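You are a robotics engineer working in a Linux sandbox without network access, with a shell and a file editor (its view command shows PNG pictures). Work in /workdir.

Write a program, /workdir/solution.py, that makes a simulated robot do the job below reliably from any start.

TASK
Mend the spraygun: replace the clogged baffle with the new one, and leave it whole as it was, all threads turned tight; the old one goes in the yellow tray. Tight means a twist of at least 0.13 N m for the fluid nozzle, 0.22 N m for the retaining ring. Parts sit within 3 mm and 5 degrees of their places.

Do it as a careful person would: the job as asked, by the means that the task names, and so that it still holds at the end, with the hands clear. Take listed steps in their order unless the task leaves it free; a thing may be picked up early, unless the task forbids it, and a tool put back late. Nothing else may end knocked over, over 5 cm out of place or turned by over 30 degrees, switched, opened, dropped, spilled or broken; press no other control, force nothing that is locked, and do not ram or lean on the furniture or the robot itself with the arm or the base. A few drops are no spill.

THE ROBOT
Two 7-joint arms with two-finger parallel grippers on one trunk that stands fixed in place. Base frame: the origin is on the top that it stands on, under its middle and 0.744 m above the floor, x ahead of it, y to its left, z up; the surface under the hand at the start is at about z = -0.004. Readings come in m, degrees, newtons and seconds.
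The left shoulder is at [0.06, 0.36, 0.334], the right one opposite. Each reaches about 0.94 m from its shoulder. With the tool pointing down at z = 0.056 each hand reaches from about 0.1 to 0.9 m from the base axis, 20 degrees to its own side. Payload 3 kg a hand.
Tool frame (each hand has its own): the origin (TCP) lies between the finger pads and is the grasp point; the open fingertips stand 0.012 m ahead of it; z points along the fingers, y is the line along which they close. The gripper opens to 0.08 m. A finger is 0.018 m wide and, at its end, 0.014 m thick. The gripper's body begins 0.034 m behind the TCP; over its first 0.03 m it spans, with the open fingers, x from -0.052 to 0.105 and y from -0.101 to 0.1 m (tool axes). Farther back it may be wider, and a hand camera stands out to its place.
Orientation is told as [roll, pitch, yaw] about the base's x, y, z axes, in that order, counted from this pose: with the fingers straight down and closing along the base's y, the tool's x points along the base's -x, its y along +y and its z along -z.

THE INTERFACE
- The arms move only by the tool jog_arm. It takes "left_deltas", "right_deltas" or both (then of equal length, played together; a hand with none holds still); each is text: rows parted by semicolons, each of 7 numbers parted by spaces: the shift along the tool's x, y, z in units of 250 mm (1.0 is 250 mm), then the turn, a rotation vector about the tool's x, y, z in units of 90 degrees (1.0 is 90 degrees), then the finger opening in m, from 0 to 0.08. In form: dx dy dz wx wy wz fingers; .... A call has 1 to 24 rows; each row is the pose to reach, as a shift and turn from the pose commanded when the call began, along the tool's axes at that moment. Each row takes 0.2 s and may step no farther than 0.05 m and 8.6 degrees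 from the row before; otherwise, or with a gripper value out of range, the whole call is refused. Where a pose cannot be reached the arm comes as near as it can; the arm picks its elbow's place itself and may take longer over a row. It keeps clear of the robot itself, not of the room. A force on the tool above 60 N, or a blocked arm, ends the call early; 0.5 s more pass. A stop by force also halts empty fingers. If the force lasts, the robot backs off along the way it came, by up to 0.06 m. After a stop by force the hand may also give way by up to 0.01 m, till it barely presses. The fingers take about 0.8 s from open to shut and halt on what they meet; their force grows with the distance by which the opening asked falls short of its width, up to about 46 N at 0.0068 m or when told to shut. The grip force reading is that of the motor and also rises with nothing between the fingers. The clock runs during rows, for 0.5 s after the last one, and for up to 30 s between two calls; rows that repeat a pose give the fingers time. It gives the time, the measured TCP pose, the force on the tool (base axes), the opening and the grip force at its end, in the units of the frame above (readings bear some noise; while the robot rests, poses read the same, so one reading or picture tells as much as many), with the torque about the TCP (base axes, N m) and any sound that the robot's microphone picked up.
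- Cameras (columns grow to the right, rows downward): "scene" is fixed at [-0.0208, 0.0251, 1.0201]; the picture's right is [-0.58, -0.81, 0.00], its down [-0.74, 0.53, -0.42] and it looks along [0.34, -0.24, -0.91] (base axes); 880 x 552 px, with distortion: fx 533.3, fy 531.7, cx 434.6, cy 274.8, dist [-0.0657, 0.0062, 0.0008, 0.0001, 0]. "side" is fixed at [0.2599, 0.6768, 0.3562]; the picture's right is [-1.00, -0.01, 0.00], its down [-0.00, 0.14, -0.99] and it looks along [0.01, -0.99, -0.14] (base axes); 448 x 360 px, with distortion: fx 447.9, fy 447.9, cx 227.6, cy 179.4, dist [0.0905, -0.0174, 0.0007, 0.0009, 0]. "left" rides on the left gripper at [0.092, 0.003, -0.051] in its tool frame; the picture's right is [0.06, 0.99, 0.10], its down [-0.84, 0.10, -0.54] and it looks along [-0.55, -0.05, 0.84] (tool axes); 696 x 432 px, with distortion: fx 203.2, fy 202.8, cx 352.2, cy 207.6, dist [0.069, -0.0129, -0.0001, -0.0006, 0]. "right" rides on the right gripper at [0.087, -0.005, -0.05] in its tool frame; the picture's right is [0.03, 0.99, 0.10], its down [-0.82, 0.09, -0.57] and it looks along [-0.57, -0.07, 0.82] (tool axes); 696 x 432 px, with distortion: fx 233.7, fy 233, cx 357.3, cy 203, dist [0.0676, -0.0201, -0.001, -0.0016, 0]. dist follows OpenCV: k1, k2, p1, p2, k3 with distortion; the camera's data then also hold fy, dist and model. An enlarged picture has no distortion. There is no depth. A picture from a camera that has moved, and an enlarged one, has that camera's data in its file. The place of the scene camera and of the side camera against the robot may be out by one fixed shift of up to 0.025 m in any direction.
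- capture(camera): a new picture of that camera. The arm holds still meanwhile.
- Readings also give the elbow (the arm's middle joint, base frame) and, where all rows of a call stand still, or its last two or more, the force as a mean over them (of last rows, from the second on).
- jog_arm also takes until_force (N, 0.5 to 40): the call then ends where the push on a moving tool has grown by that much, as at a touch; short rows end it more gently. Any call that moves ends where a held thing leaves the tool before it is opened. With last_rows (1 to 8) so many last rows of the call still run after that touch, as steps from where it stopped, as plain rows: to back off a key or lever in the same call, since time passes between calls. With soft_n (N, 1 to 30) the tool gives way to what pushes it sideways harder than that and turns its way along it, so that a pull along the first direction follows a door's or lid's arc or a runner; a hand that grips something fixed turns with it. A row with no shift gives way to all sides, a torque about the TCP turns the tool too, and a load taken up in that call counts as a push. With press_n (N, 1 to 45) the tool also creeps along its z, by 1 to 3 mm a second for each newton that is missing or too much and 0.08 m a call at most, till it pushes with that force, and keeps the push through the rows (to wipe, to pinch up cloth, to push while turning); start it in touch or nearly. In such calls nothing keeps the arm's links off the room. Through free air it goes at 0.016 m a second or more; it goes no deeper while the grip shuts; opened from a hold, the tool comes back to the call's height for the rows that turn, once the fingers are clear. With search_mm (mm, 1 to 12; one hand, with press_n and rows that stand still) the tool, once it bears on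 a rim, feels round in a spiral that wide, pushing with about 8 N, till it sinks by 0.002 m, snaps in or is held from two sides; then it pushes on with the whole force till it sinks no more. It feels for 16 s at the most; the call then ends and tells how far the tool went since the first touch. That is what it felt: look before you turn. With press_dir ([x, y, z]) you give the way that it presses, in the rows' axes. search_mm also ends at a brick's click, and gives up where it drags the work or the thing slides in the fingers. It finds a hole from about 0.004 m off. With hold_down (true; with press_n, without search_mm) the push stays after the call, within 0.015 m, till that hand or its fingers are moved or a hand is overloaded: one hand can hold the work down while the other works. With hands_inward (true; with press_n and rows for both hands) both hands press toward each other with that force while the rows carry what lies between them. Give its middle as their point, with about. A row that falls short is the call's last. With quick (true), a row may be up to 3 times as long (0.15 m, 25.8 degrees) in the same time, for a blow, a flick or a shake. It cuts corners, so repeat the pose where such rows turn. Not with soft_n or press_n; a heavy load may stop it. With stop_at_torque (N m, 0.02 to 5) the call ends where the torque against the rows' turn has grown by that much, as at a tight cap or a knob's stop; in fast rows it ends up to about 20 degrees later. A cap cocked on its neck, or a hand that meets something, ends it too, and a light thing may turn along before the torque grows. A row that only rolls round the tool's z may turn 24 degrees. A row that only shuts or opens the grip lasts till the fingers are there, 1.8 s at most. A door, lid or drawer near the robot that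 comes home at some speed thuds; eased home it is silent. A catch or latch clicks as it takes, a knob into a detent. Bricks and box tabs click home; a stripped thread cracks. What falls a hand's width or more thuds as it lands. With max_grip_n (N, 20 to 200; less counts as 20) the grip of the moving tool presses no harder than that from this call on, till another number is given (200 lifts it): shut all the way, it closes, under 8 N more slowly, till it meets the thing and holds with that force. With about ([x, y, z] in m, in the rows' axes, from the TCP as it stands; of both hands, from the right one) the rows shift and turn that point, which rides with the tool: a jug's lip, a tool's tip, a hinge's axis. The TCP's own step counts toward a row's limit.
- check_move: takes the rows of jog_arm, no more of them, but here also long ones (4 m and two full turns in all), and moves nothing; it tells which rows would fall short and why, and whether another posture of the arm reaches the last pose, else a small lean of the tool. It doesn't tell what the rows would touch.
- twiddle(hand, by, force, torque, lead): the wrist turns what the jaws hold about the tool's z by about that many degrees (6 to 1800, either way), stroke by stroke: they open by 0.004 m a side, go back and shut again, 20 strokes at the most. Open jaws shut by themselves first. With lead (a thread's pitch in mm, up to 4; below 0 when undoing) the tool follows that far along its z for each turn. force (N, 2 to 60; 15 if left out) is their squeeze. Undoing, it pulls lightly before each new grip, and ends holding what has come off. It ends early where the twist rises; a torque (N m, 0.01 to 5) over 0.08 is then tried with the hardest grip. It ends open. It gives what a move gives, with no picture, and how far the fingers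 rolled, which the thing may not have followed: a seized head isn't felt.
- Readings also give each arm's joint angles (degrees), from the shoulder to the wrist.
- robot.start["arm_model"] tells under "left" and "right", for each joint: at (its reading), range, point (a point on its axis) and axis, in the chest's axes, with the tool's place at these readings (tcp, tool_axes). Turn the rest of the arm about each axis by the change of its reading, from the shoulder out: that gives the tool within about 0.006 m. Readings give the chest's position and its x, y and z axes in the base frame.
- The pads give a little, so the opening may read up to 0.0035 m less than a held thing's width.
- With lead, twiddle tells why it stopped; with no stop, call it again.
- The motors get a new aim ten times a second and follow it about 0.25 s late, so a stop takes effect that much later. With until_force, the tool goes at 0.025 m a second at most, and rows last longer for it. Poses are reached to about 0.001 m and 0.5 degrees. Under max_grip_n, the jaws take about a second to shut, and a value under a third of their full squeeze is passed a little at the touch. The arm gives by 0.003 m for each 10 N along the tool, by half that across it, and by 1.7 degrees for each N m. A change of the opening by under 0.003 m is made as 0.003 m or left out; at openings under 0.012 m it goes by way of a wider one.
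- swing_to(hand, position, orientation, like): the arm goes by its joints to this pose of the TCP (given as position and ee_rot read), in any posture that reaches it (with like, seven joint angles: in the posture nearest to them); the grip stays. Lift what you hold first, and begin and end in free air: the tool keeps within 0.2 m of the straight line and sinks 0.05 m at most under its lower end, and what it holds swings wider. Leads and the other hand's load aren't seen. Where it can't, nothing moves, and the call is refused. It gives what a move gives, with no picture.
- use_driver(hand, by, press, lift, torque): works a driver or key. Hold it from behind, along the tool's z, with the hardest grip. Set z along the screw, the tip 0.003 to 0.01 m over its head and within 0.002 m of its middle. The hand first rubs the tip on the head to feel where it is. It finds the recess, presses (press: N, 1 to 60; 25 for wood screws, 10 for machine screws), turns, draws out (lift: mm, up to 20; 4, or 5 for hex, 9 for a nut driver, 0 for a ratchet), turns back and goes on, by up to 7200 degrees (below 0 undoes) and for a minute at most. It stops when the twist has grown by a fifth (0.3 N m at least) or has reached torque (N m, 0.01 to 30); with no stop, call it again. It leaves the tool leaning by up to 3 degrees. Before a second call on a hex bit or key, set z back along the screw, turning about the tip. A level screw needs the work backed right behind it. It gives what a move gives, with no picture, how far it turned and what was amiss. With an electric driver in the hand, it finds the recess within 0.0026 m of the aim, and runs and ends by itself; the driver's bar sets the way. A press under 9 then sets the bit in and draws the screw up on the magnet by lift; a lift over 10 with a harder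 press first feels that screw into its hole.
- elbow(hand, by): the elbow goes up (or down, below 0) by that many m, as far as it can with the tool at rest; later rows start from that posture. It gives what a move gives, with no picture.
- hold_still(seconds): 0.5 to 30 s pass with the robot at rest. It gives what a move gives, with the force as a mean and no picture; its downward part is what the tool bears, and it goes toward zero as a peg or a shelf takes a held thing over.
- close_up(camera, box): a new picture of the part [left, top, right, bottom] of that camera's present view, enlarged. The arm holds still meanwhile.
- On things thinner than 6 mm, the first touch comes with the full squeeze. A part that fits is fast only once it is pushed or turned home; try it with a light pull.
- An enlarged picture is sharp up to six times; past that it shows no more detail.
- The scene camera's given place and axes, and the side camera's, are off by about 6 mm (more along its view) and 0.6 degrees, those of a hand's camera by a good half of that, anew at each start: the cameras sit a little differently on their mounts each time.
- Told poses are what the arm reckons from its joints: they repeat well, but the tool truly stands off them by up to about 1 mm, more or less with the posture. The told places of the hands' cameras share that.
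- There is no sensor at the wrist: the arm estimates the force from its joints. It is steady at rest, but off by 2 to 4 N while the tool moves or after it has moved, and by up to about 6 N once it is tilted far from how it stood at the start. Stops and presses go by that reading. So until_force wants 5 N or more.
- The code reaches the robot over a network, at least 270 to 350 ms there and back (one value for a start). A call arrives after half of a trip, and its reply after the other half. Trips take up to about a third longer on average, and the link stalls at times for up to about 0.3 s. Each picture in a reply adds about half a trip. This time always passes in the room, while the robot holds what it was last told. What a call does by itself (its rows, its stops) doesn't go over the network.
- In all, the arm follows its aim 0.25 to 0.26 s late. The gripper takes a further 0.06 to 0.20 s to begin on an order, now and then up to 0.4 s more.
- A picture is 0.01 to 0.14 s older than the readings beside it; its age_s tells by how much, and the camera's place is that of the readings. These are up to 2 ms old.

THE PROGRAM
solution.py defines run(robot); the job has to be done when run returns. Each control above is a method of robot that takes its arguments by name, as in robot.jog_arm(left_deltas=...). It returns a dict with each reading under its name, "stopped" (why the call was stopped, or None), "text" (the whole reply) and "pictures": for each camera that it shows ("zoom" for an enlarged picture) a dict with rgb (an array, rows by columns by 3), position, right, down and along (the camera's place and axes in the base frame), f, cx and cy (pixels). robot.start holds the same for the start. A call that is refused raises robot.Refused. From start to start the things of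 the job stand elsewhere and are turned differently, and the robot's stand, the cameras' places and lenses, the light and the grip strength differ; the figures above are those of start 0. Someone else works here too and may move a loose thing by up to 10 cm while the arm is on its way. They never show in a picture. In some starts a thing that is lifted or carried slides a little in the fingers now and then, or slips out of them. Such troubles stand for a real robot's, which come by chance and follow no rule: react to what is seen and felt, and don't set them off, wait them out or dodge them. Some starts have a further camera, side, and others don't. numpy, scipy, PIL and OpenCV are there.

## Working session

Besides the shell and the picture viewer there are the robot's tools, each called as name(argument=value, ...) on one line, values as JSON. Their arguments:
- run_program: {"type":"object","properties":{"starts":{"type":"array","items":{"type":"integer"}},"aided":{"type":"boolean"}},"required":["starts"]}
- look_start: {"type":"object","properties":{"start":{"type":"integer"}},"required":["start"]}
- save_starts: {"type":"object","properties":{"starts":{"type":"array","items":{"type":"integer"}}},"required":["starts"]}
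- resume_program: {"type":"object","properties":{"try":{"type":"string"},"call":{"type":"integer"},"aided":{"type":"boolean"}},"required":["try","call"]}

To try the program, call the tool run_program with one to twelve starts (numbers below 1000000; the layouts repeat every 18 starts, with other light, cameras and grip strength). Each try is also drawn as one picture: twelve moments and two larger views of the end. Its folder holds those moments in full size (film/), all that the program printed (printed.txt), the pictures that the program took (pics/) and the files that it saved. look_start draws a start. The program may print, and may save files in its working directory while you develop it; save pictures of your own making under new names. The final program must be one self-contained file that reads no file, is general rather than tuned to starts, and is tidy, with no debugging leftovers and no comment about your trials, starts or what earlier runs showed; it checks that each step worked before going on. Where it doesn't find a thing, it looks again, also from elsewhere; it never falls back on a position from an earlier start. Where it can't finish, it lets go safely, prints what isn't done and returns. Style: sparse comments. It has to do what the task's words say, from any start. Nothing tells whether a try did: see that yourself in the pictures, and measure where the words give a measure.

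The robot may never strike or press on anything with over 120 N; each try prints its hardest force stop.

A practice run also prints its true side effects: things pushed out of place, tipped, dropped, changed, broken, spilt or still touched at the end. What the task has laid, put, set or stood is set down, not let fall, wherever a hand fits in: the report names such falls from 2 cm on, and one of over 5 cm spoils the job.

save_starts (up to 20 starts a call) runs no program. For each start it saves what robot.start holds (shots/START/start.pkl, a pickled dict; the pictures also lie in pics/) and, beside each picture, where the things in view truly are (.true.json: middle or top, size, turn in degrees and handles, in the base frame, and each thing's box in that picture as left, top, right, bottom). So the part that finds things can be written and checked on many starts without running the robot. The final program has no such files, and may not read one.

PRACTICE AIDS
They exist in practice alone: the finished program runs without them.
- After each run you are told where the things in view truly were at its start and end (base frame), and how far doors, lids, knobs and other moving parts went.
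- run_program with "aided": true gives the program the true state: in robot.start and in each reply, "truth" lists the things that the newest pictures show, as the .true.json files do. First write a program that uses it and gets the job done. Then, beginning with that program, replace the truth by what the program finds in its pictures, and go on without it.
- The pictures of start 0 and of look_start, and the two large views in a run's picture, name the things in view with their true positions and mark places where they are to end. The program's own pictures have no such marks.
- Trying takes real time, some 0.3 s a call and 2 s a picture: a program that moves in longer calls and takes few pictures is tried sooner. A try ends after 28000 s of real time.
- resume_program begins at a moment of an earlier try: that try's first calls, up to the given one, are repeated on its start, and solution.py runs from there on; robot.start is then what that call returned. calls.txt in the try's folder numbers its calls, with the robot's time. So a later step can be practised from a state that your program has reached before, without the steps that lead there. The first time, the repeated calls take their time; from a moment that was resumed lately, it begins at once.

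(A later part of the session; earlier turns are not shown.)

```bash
        first, last = list(heads.values())[0], list(heads.values())[-1]
        bench.scale = (first.scale + last.scale) / 2
        bench.head.body = Body(first.shape, (first.origin + last.origin) / 2,
                               turn(UP * (first.yaw + wrap(last.yaw - first.yaw, 180) / 2)), bench.scale)
        bench.table = bench.head.body.origin[2] - NECK_HEIGHT * bench.scale
        for arm, head in heads.items():
            arm.gun = Body(NECK_SHAPE, head.origin, scale=bench.scale)
        for part in (bench.old, bench.nozzle, bench.cap, bench.ring):
            part.body = bench.seat(part, bench.head.body)
        self.survey(LOOKOUTS[0])
        self.align_scene()
        views = self.survey()
        bench.find_gun(bench.head.body, views)
        bench.find_easel(views)
        bench.find_tray(views)
        self.spots = bench.free_spots(views)
        self.find_among(bench.block, [place for place in bench.likely_places(bench.block, views)
                                      if level_gap(place[1], bench.gun.origin) < 0.35 and not bench.in_tray(place[1])][:4])

    def align_scene(self):
        head, scene = self.bench.head, self.cameras[0]
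        view = scene.close_up(head.body.middle, 0.085)
        seen = view and spot(view, [head.body], head.colour, 0.055, view.axes[:, 2], 0, (0, 0, 3))
        if seen and seen.support > SEEN:
            scene.correction[:3] += scene.told().axes.T @ (head.body.origin - seen.body.origin)

    def sight_head(self, camera, point, within):
        """The head stands the higher over the table, the bigger the gun is."""
        bench, view = self.bench, camera.close_up(point, 0.04 + within)
        if view is None:
            return None
        ray, guesses = unit(point - view.origin), []
        for scale in (1.05, 0.9, 0.95, 1.0, 1.1, 1.15):
            body = Body(bench.head.shape, UP * (bench.table + NECK_HEIGHT * scale), scale=scale)
            middle = point + ray * (body.middle[2] - point[2]) / ray[2]
            guesses += bench.head.spun(body.moved(middle - body.middle))
        seen = spot(view, guesses, bench.head.colour, within, UP, 0.004, (0, 0, 10))
        return seen if seen.support > SEEN else None

    def find_head(self):
        for lookout in LOOKOUTS:
            places = self.bench.head_places(self.survey(lookout))[:6]
            for _, point, i in sorted(places, key=lambda place: 0.2 * (place[2] == 0) - place[0]):
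                seen = self.sight_head(self.cameras[i], point, 0.025)
                if seen:
                    self.bench.head.body, self.bench.scale = seen.body, seen.body.scale
                    self.align_scene()
                    return self.survey()
        raise Trouble("the spray gun was not found")

    def measure_head(self, arm, pads):
        """Views the head from three sides, and solves for its place and size and the camera's error."""
        hands, camera, head = self.hands, arm.camera, self.bench.head.body
        hands.use(arm)
        sightings = []
        for height, sides in ((0.13, (-50, 0, 50)), (0.07, (-100, -70, -40)), (0.07, (0, 20, -20)), (0.07, (100, 70, 40))):
            poses = [make_pose(head.middle + UP * height, arm.chain.easy_yaw(head.middle) + side) for side in sides]
            if not any(hands.room([pose], arm.opening, self.bench.easel) > 0.005 and hands.travel(arm, [pose])
                       for pose in poses):
                return None
            seen = self.sight_head(camera, head.middle, 0.2 * height)
            if seen:
                head = seen.body
                sightings.append((seen.edges, seen.edges.view, camera.told().axes))
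        if len(sightings) < 3:
            return None

        def scene(x):
            body = head.moved(x[6:9], UP * x[9], x[10])
            return [(edges, camera.nudged(view, axes, x), *(pad or [body])) for edges, view, axes, *pad in sightings + pads]

        x = refine(scene, [0.002] * 3 + [0.4] * 3 + [0.005] * 3 + [5, 0.04], blurs=(8, 6, 4, 3, 2, 2, 1.4, 1, 1, 0.8))
        head = scene(x)[0][2]
        if min(edges.support(head) for edges, _, _ in sightings) < SEEN:
            return None
        camera.correction += x[:6]
        return head

    def screens(self, part):
        bench = self.bench
        return ([bench.gun] + [other.body for other in bench.parts if other.body and other is not part]
                + bench.block_solids() * (part is not bench.block))

    def sight_loose(self, camera, part, point, within, known=()):
        bench = self.bench
        view = camera.close_up(point, part.shape.radius * MM + 0.014 + within)
        floor = bench.floor(point)
        if part is bench.block:
            floor[2] = bench.table + BLOCK_HEIGHT * bench.scale
        guesses = [*known, *part.resting(floor, bench.scale)]
        return view and spot(view, guesses, part.colour, within, UP, 0.3 * MM, (1, 1, 10), self.screens(part))

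    def sight_on_gun(self, arm, part):
        seat = self.bench.seat(part, arm.gun)
        view = arm.camera.close_up(seat.middle + UP * 0.004, seat.reach + 0.012)
        guesses = part.spun(seat) + [seat.moved(UP * 0.006, 20 * heading(side)) for side in range(0, 360, 45)]
        return spot(view, guesses, part.colour, 0.014, unit((view.origin - seat.origin) * [1, 1, 0]), 0.15 * MM,
                    (4, 4, 10), self.screens(part))

    def look_at(self, part, arm=None):
        """Looks from near whether a part is about where it was last seen, and just how it lies."""
        bench, mounted = self.bench, self.bench.on_gun(part.body)
        arm = self.hands.peer_at(part.body.middle, bench.fitted() if mounted else [part], arm)
        if arm is None:
            return False
        if mounted:
            seen = self.sight_on_gun(arm, part)
        else:
            seen = self.sight_loose(arm.camera, part, part.body.middle, 0.014, part.spun(part.body))
        if seen.support > SEEN:
            turned = part.period * round(wrap(part.body.yaw - seen.body.yaw) / 180) * (part is bench.cap)
            part.body = seen.body.moved(twist=seen.body.axes[:, 2] * turned)
        return seen.support > SEEN

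    def look_in_hand(self, arm):
        part = arm.load
        view = arm.camera.in_tool_frame(arm.camera.close_up(arm.carried(part.hold).middle, part.hold.reach + 0.01))
        ray = unit(part.hold.middle - view.origin)
        guesses = [part.hold.moved(ray * depth * MM, Y_AXIS * pitch)
                   for depth in (0, -4, 4) for pitch in (0, -8, 8, -16, 16, -28, 28)]
        seen = spot(view, guesses, part.colour, 0.01, ray, 0.002, (1, 8, 3), finger_solids(arm.width))
        if seen.support > 0.8 * SEEN:
            part.hold = seen.body

    def find_among(self, part, places):
        best = Sighting(SEEN, None, None)
        for _, point, i in places:
            seen = self.sight_loose(self.cameras[i], part, point, 0.018)
            if seen and seen.support > best.support:
                best = seen
            if best.support > 0.48:
                break
        part.body = best.body or part.body
        return best.body is not None

    def search(self, part):
        """Looks all over for a part."""
        bench = self.bench
        if part.body and level_gap(part.body.origin, bench.gun.origin) < 0.04:
            part.body = bench.seat(part)
            if self.look_at(part):
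                return
        last = part.body
        for lookout in [None] + LOOKOUTS:
            views = self.survey(lookout)
            bench.find_tray(views)
            if self.find_among(part, bench.likely_places(part, views)[:7]) and self.look_at(part):
                return
            part.body = last
        part.body = None
        raise Trouble(f"the {part.name} was not found")

    def find_tray(self):
        if not any(self.bench.find_tray(self.survey(lookout)) for lookout in [None] + LOOKOUTS):
            raise Trouble("the yellow tray was not found")


# ---------------------------------------------------------------- places for a part

class Place:
    """Somewhere to put a part: it may be set down at these leans, and goes in by depth."""

    leans, depth, slack, cost = (0, -12, 12, -24, 24), 0.0, 0.004, 0

    def __init__(self, eyes, part):
        self.eyes, self.bench, self.part = eyes, eyes.bench, part

    def neighbours(self):
        return []

    def yaws(self, hold, tilt):
        return YAWS

    def pose(self, hold, point, yaw, tilt):
        axes = tool_axes(make_pose(point, yaw, tilt))
        lift = self.part.shape.radius * hold.scale * MM * np.hypot(*(axes @ hold.axes[:, 2])[:2])
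        return make_pose(point + UP * lift - axes @ hold.on_axis(self.part.foot), yaw, tilt)

    def way(self, pose):
        return way_to(pose, 0.016, 0.05)

    def ways(self, arm, hold):
        tilts = [wrap(upright_tilt(hold) + lean) for lean in self.leans]
        tilts = [tilt for tilt in tilts if -50 < tilt < 68 and abs(tilt) <= abs(tilts[0]) + 0.1]
        return [(point, [self.way(self.pose(hold, point, yaw, tilt)) for tilt in tilts for yaw in self.yaws(hold, tilt)])
                for point in self.points(arm)]

    def expected(self, held):
        """How the part will stand once it is let go."""
        foot = held.on_axis(self.part.foot)
        foot[2] -= self.part.shape.radius * held.scale * MM * np.sin(np.radians(held.lean))
        axes = turn(unit(np.cross(held.axes[:, 2], UP)) * held.lean) @ held.axes
        return Body(held.shape, foot - UP * self.part.foot * held.scale * MM, axes, held.scale)


def upright_tilt(hold):
    return np.degrees(np.arctan2(hold.axes[0, 2], -hold.axes[2, 2]))


class OnTable(Place):
    def points(self, arm):
        bench, spots = self.bench, self.eyes.spots
        tall = bench.gun_solids() + bench.easel + MAST + PEDESTALS
        cost = np.linalg.norm((spots - bench.gun.origin)[:, :2], axis=1)
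        for solids, height, wanted in ((tall, 0.05, 0.13), (bench.solids([self.part]) + FOOTPLATES, 0.005, 0.075)):
            cost += 8 * np.maximum(wanted - np.min([solid.distance(spots + UP * height) for solid in solids], axis=0), 0)
        cost += 5 * np.maximum(np.abs(np.linalg.norm((spots - arm.chain.points[0])[:, :2], axis=1) - 0.5) - 0.15, 0)
        cost += 5 * np.maximum(0.14 - spots[:, 0], 0) + [bench.in_tray(spot) for spot in spots]
        first = spots[cost.argmin()]
        return [first, spots[(cost + (np.linalg.norm(spots - first, axis=1) < 0.05)).argmin()]]

    def confirm(self, arm, point):
        view = arm.camera.capture()
        tones = view.tones(plan_grid(point, 0.022, 0.022, point[2]))
        if (tones[..., 1] > 0.3).mean() > 0.15 or tones[..., 2].std() > 0.2 * tones[..., 2].mean():
            self.eyes.spots = self.eyes.spots[np.linalg.norm(self.eyes.spots - point, axis=1) > 0.05]

    def holds(self, body):
        return not self.bench.on_gun(body)


class OnItsSide(OnTable):
    leans = (90, -90, 75, -75, 105, -105)

    def ways(self, arm, hold):
        self.leans = sorted(self.leans, key=lambda lean: (abs(lean) != 90, abs(wrap(upright_tilt(hold) + lean))))
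        return super().ways(arm, hold)

    def expected(self, held):
        return held


class InTray(Place):
    def points(self, arm):
        if self.bench.tray is None:
            self.eyes.find_tray()
        tray = self.bench.tray
        return [self.bench.floor(tray.centre + tray.axes[:, 0] * shift) for shift in (0, -0.025, 0.025)]

    def confirm(self, arm, point):
        if not self.bench.find_tray([arm.camera.capture()], point):
            self.eyes.find_tray()

    def holds(self, body):
        return self.bench.in_tray(body.middle, 0.008) and body.bottom < self.bench.table + 0.012


class InRest(Place):
    """The nozzle stands with its stem in the hole of another thing."""

    leans, depth, slack = (0, -8, 8, -16, 16), 0.01, 0.003

    def __init__(self, eyes, rest):
        super().__init__(eyes, eyes.bench.nozzle)
        self.rest = rest

    def neighbours(self):
        return [self.rest]

    def points(self, arm):
        body = self.rest.body
        return [body.on_axis(body.shape.high)] if body and body.lean < 10 and not self.bench.on_gun(body) else []

    def confirm(self, arm, point):
        if not self.eyes.look_at(self.rest, arm):
            self.rest.body = None

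    def holds(self, body):
        return not self.bench.on_gun(body)


class OnGun(Place):
    leans, slack = (0,), 0.0018

    def __init__(self, eyes, part):
        super().__init__(eyes, part)
        self.start = (part.thread.length if part.thread else 0) * self.bench.scale * MM
        top = max([NECK_SHAPE.high] + [other.seat + other.shape.high for other in self.neighbours() if other is not part])
        self.depth = (top - part.seat) * self.bench.scale * MM - self.start

    def neighbours(self):
        return self.bench.fitted()

    def points(self, arm):
        return [self.bench.seat(self.part, arm.gun).on_axis(self.part.foot) + UP * self.start] if arm.gun else []

    def yaws(self, hold, tilt):
        if self.part is not self.bench.cap:
            return YAWS
        yaw = self.bench.head.body.yaw - bearing(tool_axes(make_pose(UP, 0, tilt)) @ hold.axes[:, 0])
        return [yaw, yaw + 180]

    def way(self, pose):
        return way_to(pose, max(self.depth + 0.02, 0.05), 0.015)

    def confirm(self, arm, point):
        pass

    def holds(self, body):
        off = body.origin - self.bench.seat(self.part, self.eyes.hands.working.gun).origin
        turned = abs(wrap(body.yaw - self.bench.head.body.yaw, 180)) * (self.part is self.bench.cap)
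        return np.hypot(*off[:2]) < 0.0025 and -0.002 < off[2] < self.start + 0.002 and body.lean < 6 and turned < 3


# ---------------------------------------------------------------- the job

class Job:
    ATTEMPTS = 9

    def __init__(self, robot):
        self.robot, self.bench = robot, Bench()
        self.hands = Hands(robot, self.bench)
        self.eyes = Eyes(robot, self.bench, self.hands)

    def opening(self, part):
        return part.width * self.bench.scale * MM + 0.013

    def grasp(self, part, yaw, tilt):
        """The way in to a grip on a part."""
        body, axes = part.body, tool_axes(make_pose(UP, yaw, tilt))
        slant = np.arccos(np.clip(axes[:, 2] @ body.axes[:, 2], -1, 1))
        pad = body.on_axis(part.tip) + body.axes[:, 2] * PAD_HALF * (1 + 0.25 * abs(np.sin(2 * slant)))
        if body.lean > 50 and part is not self.bench.nozzle:
            pad = body.on_axis(6 if body.lean > 135 else 14)
        if self.bench.on_gun(body):
            return OnGun(self.eyes, part).way(make_pose(pad - PAD_MIDDLE * axes[:, 2], yaw, tilt))
        lowest = PAD_HALF * np.abs(axes[2]).sum()
        pad[2] = max(pad[2], self.bench.floor(pad)[2] + lowest + 0.0022)
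        return way_to(make_pose(pad - PAD_MIDDLE * axes[:, 2], yaw, tilt), 0.016, 0.05)

    def grasps(self, arm, part, tilts=TILTS):
        body, mounted = part.body, self.bench.on_gun(part.body)
        yaws = [bearing(body.axes[:, 2]) + side for side in (0, 180)] if 15 < body.lean < 165 else YAWS
        ways = [self.grasp(part, yaw, tilt) for yaw in yaws for tilt in tilts]
        stands = [other for other in self.bench.parts if other.body and level_gap(other.body.middle, body.middle) < 0.01]
        skip = self.bench.fitted() if mounted else stands
        return self.hands.ranked(arm, ways, self.opening(part), skip, body.middle) if arm.gun or not mounted else []

    @staticmethod
    def hold_at(body, point, axes):
        hold = Body(body.shape, axes.T @ (body.origin - point), axes.T @ body.axes, body.scale)
        hold = hold.moved(twist=np.degrees(np.cross(hold.axes[:, 2], unit(hold.axes[:, 2] * [1, 0, 1]))))
        return hold.moved(-Y_AXIS * hold.middle[1])

    def settings(self, arm, part, hold, places):
        """(cost, way, place, point) of the ways to set a held part down, the cheapest first."""
        found = []
        for place in places:
            for rank, (point, ways) in enumerate(place.ways(arm, hold)):
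                options = self.hands.ranked(arm, ways, self.opening(part), [part] + place.neighbours(), point)
                found += [(cost + place.cost + 15 * rank + 4 * abs(wrap(way[0][4] - upright_tilt(hold), 90)),
                           way, place, point) for cost, way in options]
        return sorted(found, key=lambda item: item[0])

    def reach_for(self, part, places, tilts):
        """Chooses an arm and a grip from which the part can be set down, and hovers there."""
        plans = []
        for arm in self.hands.arms:
            known = {}
            for cost, way in self.grasps(arm, part, tilts):
                hold = self.hold_at(part.body, way[-1][:3], tool_axes(way[-1]))
                key = round(upright_tilt(hold)), round(way[-1][3]) * (part is self.bench.cap)
                if places and key not in known:
                    known[key] = self.settings(arm, part, hold, places)
                if not places or known[key]:
                    cost += 35 * (arm is not self.hands.working) + (known[key][0][0] if places else 0)
                    plans.append((cost, arm, way, known.get(key)))
        for _, arm, way, settings in sorted(plans, key=lambda plan: plan[0])[:30]:
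            self.hands.use(arm)
            if not places or any(self.hands.route(arm, setting[1]) for setting in settings[:4]):
                if self.hands.room([arm.pose], self.opening(part), self.bench.solids()) > 0:
                    arm.opening = self.opening(part)
                if self.hands.travel(arm, way):
                    return arm, way
        raise Trouble(f"no way was found to take the {part.name}")

    def close_in(self, part, places, tilts=TILTS):
        """Brings open fingers round a part, with a last look from just above it."""
        arm, way = self.reach_for(part, places, tilts)
        before = part.body
        if self.hands.sees(arm, arm.pose, before.middle, self.bench.solids([part] + self.bench.fitted())):
            if not self.eyes.look_at(part, arm) or np.linalg.norm(part.body.middle - before.middle) > 0.008:
                raise Trouble(f"the {part.name} has been moved")
        if part.thread and OnGun(self.eyes, part).holds(part.body):
            part.body = Body(part.shape, [*arm.gun.origin[:2], part.body.origin[2]], scale=self.bench.scale)
        way = self.grasp(part, *way[-1][3:])
        arm.open(self.opening(part))
        arm.move(way[0], stride=0.01)
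        if not (arm.ease_to(way[1], 0.005) and arm.ease_to(way[2], 0.004)):
            raise Trouble(f"the fingers met something on their way to the {part.name}")
        arm.settle(way[2])
        return arm, way

    def pick(self, part, places):
        threaded = part.thread and OnGun(self.eyes, part).holds(part.body)
        arm, way = self.close_in(part, places, (0,) if threaded else TILTS)
        hold = self.hold_at(part.body, arm.point, arm.axes)
        if threaded:
            for _ in range(3):
                stopped = arm.twiddle(by=-1800, force=60, lead=-part.thread.pitch)[1]
                if stopped:
                    break
            if "come off" not in stopped:
                raise Trouble(f"the {part.name} did not come off its thread")
        elif abs(arm.shut(part.grip) - part.width * self.bench.scale * MM) > 0.004:
            raise Trouble(f"the fingers did not close on the {part.name}")
        arm.load, part.hold, part.body = part, hold, None
        start = arm.pose
        arm.move(shifted(start, way[1][:3] - way[2][:3]), shifted(start, way[0][:3] - way[2][:3]), stride=0.006)

    def lower(self, arm, place, pose):
        """Lowers the load till it bears on something; tells whether that is as deep as it should go."""
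        entry = shifted(pose, UP * (place.depth + 0.004))
        if not arm.ease_to(entry, 0.005):
            return False
        arm.settle(entry)
        for _ in range(3):
            touched = arm.feel(shifted(pose, -UP * (place.slack + 0.004)), 0.0015 + place.depth / 40)
            if arm.point[2] < pose[2] + place.slack:
                return touched
            arm.move(at_height(pose, arm.point[2] + 0.002))
        if place.depth:
            arm.stand(8, press_n=9, search_mm=3)
        return arm.point[2] < pose[2] + place.slack

    def put(self, arm, places):
        part = arm.load
        self.eyes.look_in_hand(arm)
        for _, way, place, point in self.settings(arm, part, part.hold, places)[:12]:
            if self.hands.travel(arm, way):
                break
        else:
            raise Trouble(f"no way was found to set the {part.name} down")
        place.confirm(arm, point)
        near = [other for other in place.points(arm) if level_gap(other, point) < 0.012]
        if not near:
            raise Trouble(f"the place for the {part.name} has changed")
        lean = way[0][4] - upright_tilt(part.hold)
        self.eyes.look_in_hand(arm)
        tilt = wrap(upright_tilt(part.hold) + lean)
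        if abs(tilt - way[0][4]) > 8:
            raise Trouble(f"the {part.name} has turned in the fingers")
        yaw = way[0][3] + min((wrap(yaw - way[0][3]) for yaw in place.yaws(part.hold, tilt)), key=abs)
        way = place.way(place.pose(part.hold, near[0], yaw, tilt))
        arm.move(way[0], stride=0.01)
        if not (arm.ease_to(way[1], 0.005) and self.lower(arm, place, way[2])):
            arm.move(at_height(arm.pose, max(way[1][2], arm.point[2])), way[0], stride=0.006)
            raise Trouble(f"the {part.name} did not go into its place")
        part.body = place.expected(arm.carried(part.hold))
        arm.open(self.opening(part))
        arm.move(way[1], way[0], stride=0.012)

    def bring(self, part, *places):
        """Takes a part to the first of the places, or else to a further one, till it is seen there."""
        bench, eyes = self.bench, self.eyes
        for attempt in range(self.ATTEMPTS + 1):
            try:
                arm = self.hands.working
                if not arm.load:
                    if not (part.body and part.body.origin[2] < bench.gun.origin[2] + 0.02 and eyes.look_at(part)):
                        eyes.search(part)
                    if places[0].holds(part.body):
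                        return
                if attempt < self.ATTEMPTS:
                    options = list(places) + self.stopovers(part, attempt)
                    if not self.hands.working.load:
                        self.pick(part, options)
                    self.put(self.hands.working, options)
            except Trouble as trouble:
                print(f"{trouble}; trying again")
                self.recover()
        raise Trouble(f"the {part.name} could not be brought to its place")

    def stopovers(self, part, attempt):
        """Places from which a part can be taken anew, with a better grip."""
        bench = self.bench
        if part is bench.nozzle:
            places = [InRest(self.eyes, rest) for rest in (bench.block, bench.old)]
        else:
            places = [OnTable(self.eyes, part)]
        places.append(OnItsSide(self.eyes, part))
        for place in places:
            place.cost = 400 if isinstance(place, OnItsSide) else 150
        return places

    def recover(self):
        try:
            self.hands.back_off()
        except Trouble as trouble:
            print(trouble)

    def tighten(self, part):
        """Screws a part down till it takes the twist twice over, and is seen on its seat."""
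        arm, way = self.close_in(part, [], (0,))
        stops = 0
        for _ in range(5):
            rolled, stopped = arm.twiddle(by=90 if stops else 900, force=25, torque=part.thread.torque,
                                          lead=part.thread.pitch)
            stops = stops * (rolled < 45) + ("torque" in stopped)
            if stops == 2 or arm.point[2] < way[2][2] - part.thread.length * MM - 0.002:
                break
        arm.open(self.opening(part))
        arm.move(at_height(arm.pose, way[0][2]), stride=0.012)
        sunk = self.eyes.look_at(part, arm) and part.body.origin[2] < self.bench.seat(part, arm.gun).origin[2] + 1.3 * MM
        if not (stops and sunk):
            raise Trouble(f"the {part.name} did not turn tight")

    def fit(self, part):
        for attempt in range(3):
            self.bring(part, OnGun(self.eyes, part))
            try:
                return part.thread and self.tighten(part)
            except Trouble as trouble:
                print(f"{trouble}; trying again")
                self.recover()
        raise Trouble(f"the {part.name} is not tight")

    def steps(self):
        bench, eyes = self.bench, self.eyes

        def rest_nozzle(*rests):
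            places = [InRest(eyes, rest) for rest in rests]
            for rank, place in enumerate(places):
                place.cost = 100 * rank
            self.bring(bench.nozzle, *places)

        return [("find the gun", eyes.take_stock),
                ("find the new baffle", lambda: eyes.search(bench.new)),
                ("take the retaining ring off", lambda: self.bring(bench.ring, OnTable(eyes, bench.ring))),
                ("take the air cap off", lambda: self.bring(bench.cap, OnTable(eyes, bench.cap))),
                ("take the fluid nozzle out", lambda: rest_nozzle(bench.block, bench.new)),
                ("put the clogged baffle in the tray", lambda: self.bring(bench.old, InTray(eyes, bench.old))),
                ("fit the new baffle", lambda: self.fit(bench.new)),
                ("fit and tighten the fluid nozzle", lambda: self.fit(bench.nozzle)),
                ("fit the air cap", lambda: self.fit(bench.cap)),
                ("fit and tighten the retaining ring", lambda: self.fit(bench.ring))]

    def leave(self):
        """Sets down what is still held, and takes the hands clear."""
        for _ in range(4):
            try:
                arm = self.hands.working
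                if arm.load:
                    self.put(arm, self.stopovers(arm.load, 0))
                return self.hands.send(arm, ASIDE)
            except Trouble:
                self.recover()


def run(robot):
    job = Job(robot)
    steps = job.steps()
    try:
        while steps:
            steps[0][1]()
            print(f"done: {steps.pop(0)[0]}")
    except (Trouble, robot.Refused) as trouble:
        print(f"stopped: {trouble}")
        print("not done: " + "; ".join(name for name, _ in steps))
    job.leave()
EOF
cat > dev/debug.py <<'EOF'
import time as _time, os as _os
np.set_printoptions(precision=1,suppress=True,linewidth=200)
_os.makedirs('fit',exist_ok=True)
_dbg=open('debug.txt','w'); _R=[None]
def _say(*a): print('[%d]'%_R[0].n,*a,file=_dbg,flush=True)
_print=print
def print(*a,**k):
    _print(*a,**k)
    if 'file' not in k: _say('##',*a)
_spot=spot
def spot(view,guesses,colour,within,normal,give,twists,screens=()):
    t=_time.process_time(); r=_spot(view,guesses,colour,within,normal,give,twists,screens); b=r.body
    name={id(RING_SHAPE):'ring',id(CAP_SHAPE):'cap',id(NOZZLE_SHAPE):'nozzle',id(BAFFLE_SHAPE):'baffle',id(BLOCK_SHAPE):'block'}.get(id(b.shape),'head')
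    import sys; who=sys._getframe(1).f_code.co_name
    _say(who,name,'sup %.2f'%r.support,'o',b.origin*1000,'d',(b.origin-guesses[0].origin)*1000,'lean %.1f yaw %.1f s %.3f rng %.2f n %d t %.1f'%(upright_tilt(b) if 'hand' in who else b.lean,b.yaw,b.scale,view.range_to(b.middle),len(guesses),_time.process_time()-t))
    e=r.edges; im=np.clip(e.view.rgb,0,255).astype(np.uint8)[...,::-1]; k=400/im.shape[0]
    im=cv2.resize(im,(400,400),interpolation=cv2.INTER_CUBIC); uv,n=e.of_body(b,screens)
    if len(uv):
        for p,q in zip((uv+.5)*k-.5,e.across(uv,n,np.linspace(-1,1,5)).max(1)): cv2.circle(im,(int(p[0]*16),int(p[1]*16)),8,(0,255,0) if q>.4 else (0,0,255),-1,cv2.LINE_AA,4)
    cv2.putText(im,'%.2f'%r.support,(3,395),0,0.6,(255,0,255),2)
    cv2.imwrite('fit/%04d_%s_%s.jpg'%(_R[0].n,name,who.split('_')[-1]),im)
    _R[0].note('spot',name=name,who=who,support=r.support,body=(b.origin,b.axes,b.scale),cam=(view.origin,view.axes,view.grey),guess=(guesses[0].origin,guesses[0].axes))
    return r
def _trace(cls,name,fmt):
    f=getattr(cls,name)
    def g(self,*a,**k):
        t=_time.process_time(); r=f(self,*a,**k)
        m=fmt(self,a,k,r)
        if m is not None: _say(name,*m,*(['t %.1f'%(_time.process_time()-t)] if _time.process_time()-t>1 else []))
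        return r
    setattr(cls,name,g)
_P=lambda p:np.r_[p[:3]*1000,p[3:]]
_trace(Arm,'twiddle',lambda s,a,k,r:(s.side,k,r,s.point*1000,'w %.1f'%(s.width*1000)))
_trace(Arm,'shut',lambda s,a,k,r:(s.side,'w %.1f'%(r*1000),s.read('grip_force'),s.point*1000))
_trace(Arm,'feel',lambda s,a,k,r:(s.side,'TOUCH',(s.point-a[0][:3])*1000,s.read('force')) if r else None)
_trace(Job,'lower',lambda s,a,k,r:(type(a[1]).__name__,r,'off',(a[0].point-a[2][:3])*1000,_P(a[2])))
_trace(Job,'reach_for',lambda s,a,k,r:(a[0].name,r[0].side,_P(r[1][-1]),r[0].read('joint angles')))
_trace(Eyes,'measure_head',lambda s,a,k,r:(a[0].side,len(a[1]),r and (r.origin*1000,round(r.yaw,1),round(r.scale,3)),_P(a[0].camera.correction)))
_trace(Eyes,'take_stock',lambda s,a,k,r:('table %.1f gun %.1f'%(s.bench.table*1000,s.bench.gun.yaw),_P(s.cameras[0].correction),'easel',[(e.centre*1000,round(bearing(e.axes[:,0]))) for e in s.bench.easel[1:]]))
_trace(Bench,'find_tray',lambda s,a,k,r:(r,r and (s.tray.centre*1000,round(bearing(s.tray.axes[:,0])))))
def run(robot):
    _R[0]=_Logged(robot); _run(_R[0]); _say('cpu',_time.process_time())
EOF
python3 - <<'EOF'
p='/workdir/dev/src/d_arm.py'; s=open(p).read()
s=s.replace('''    def stand(self''','''    def ease_to(self, pose, stride):
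        """Goes to a pose unless something is in the way; a touch counts only if it is felt again."""
        for force in (self.TOUCH_N + 1, self.TOUCH_N + 4):
            if not self.feel(pose, stride, force):
                return True
            self.move(shifted(self.pose, 0.003 * unit(self.point - pose[:3])))
        return False

    def stand(self''')
open(p,'w').write(s)
EOF
python3 dev/build.py dev/debug.py && python3 -c "import ast;ast.parse(open('solution.py').read())"; python3 -m pyflakes dev/sol.py 2>&1 | head
```

```text
1805 lines
python3.13: No module named pyflakes
```

run_program(starts=[39], aided=true)

```text
start 39: the program crashed; ended at 115 s after 68 calls; force stops 0; side effects: none; picture: runs/022_start39/film.png
truly, at the start (base frame, m): baffle middle [0.077, -0.154, 0.003], turned 100.0 degrees; air cap middle [0.258, 0.016, 0.162], turned -92.0 degrees; retaining ring middle [0.258, 0.016, 0.141], turned -92.0 degrees; yellow tray top [0.257, -0.326, 0.002], turned -84.0 degrees; leaflet middle [0.534, -0.023, 0.121], turned -106.0 degrees
truly, at the end (base frame, m): baffle middle [0.077, -0.154, 0.003], turned 100.0 degrees; air cap middle [0.258, 0.016, 0.162], turned -92.0 degrees; retaining ring middle [0.258, 0.016, 0.141], turned -92.0 degrees; yellow tray top [0.257, -0.326, 0.002], turned -84.0 degrees; cleaner tin middle [0.617, 0.403, 0.057], turned -99.0 degrees
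Traceback (most recent call last):
  File "solution.py", line 1871, in run
    _R[0]=_Logged(robot); _run(_R[0]); _say('cpu',_time.process_time())
                          ~~~~^^^^^^^
  File "solution.py", line 1800, in run
    steps[0][1]()
    ~~~~~~~~~~~^^
  File "solution.py", line 1856, in g
    t=_time.process_time(); r=f(self,*a,**k)
                              ~^^^^^^^^^^^^^
  File "solution.py", line 1262, in take_stock
    self.find_among(bench.block, [place for place in bench.likely_places(bench.block, views)
    ~~~~~~~~~~~~~~~^^^^^^^^^^^^^^^^^^^^^^^^^^^^^^^^^^^^^^^^^^^^^^^^^^^^^^^^^^^^^^^^^^^^^^^^^
  File "solution.py", line 1373, in find_among
    seen = self.sight_loose(self.cameras[i], part, point, 0.018)
  File "solution.py", line 1335, in sight_loose
    guesses = [*known, *part.resting(floor, bench.scale)]
                        ~~~~~~~~~~~~^^^^^^^^^^^^^^^^^^^^
  File "solution.py", line 375, in resting
    body = body.moved([*(point - body.middle)[:2], point[2] - body.bottom])
                                                              ^^^^^^^^^^^
  File "solution.py", line 290, in bottom
    return self.world(self.shape.creases[0])[:, 2].min()
                      ^^^^^^^^^^^^^^^^^^
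AttributeError: 'Wire' object has no attribute 'creases'
```

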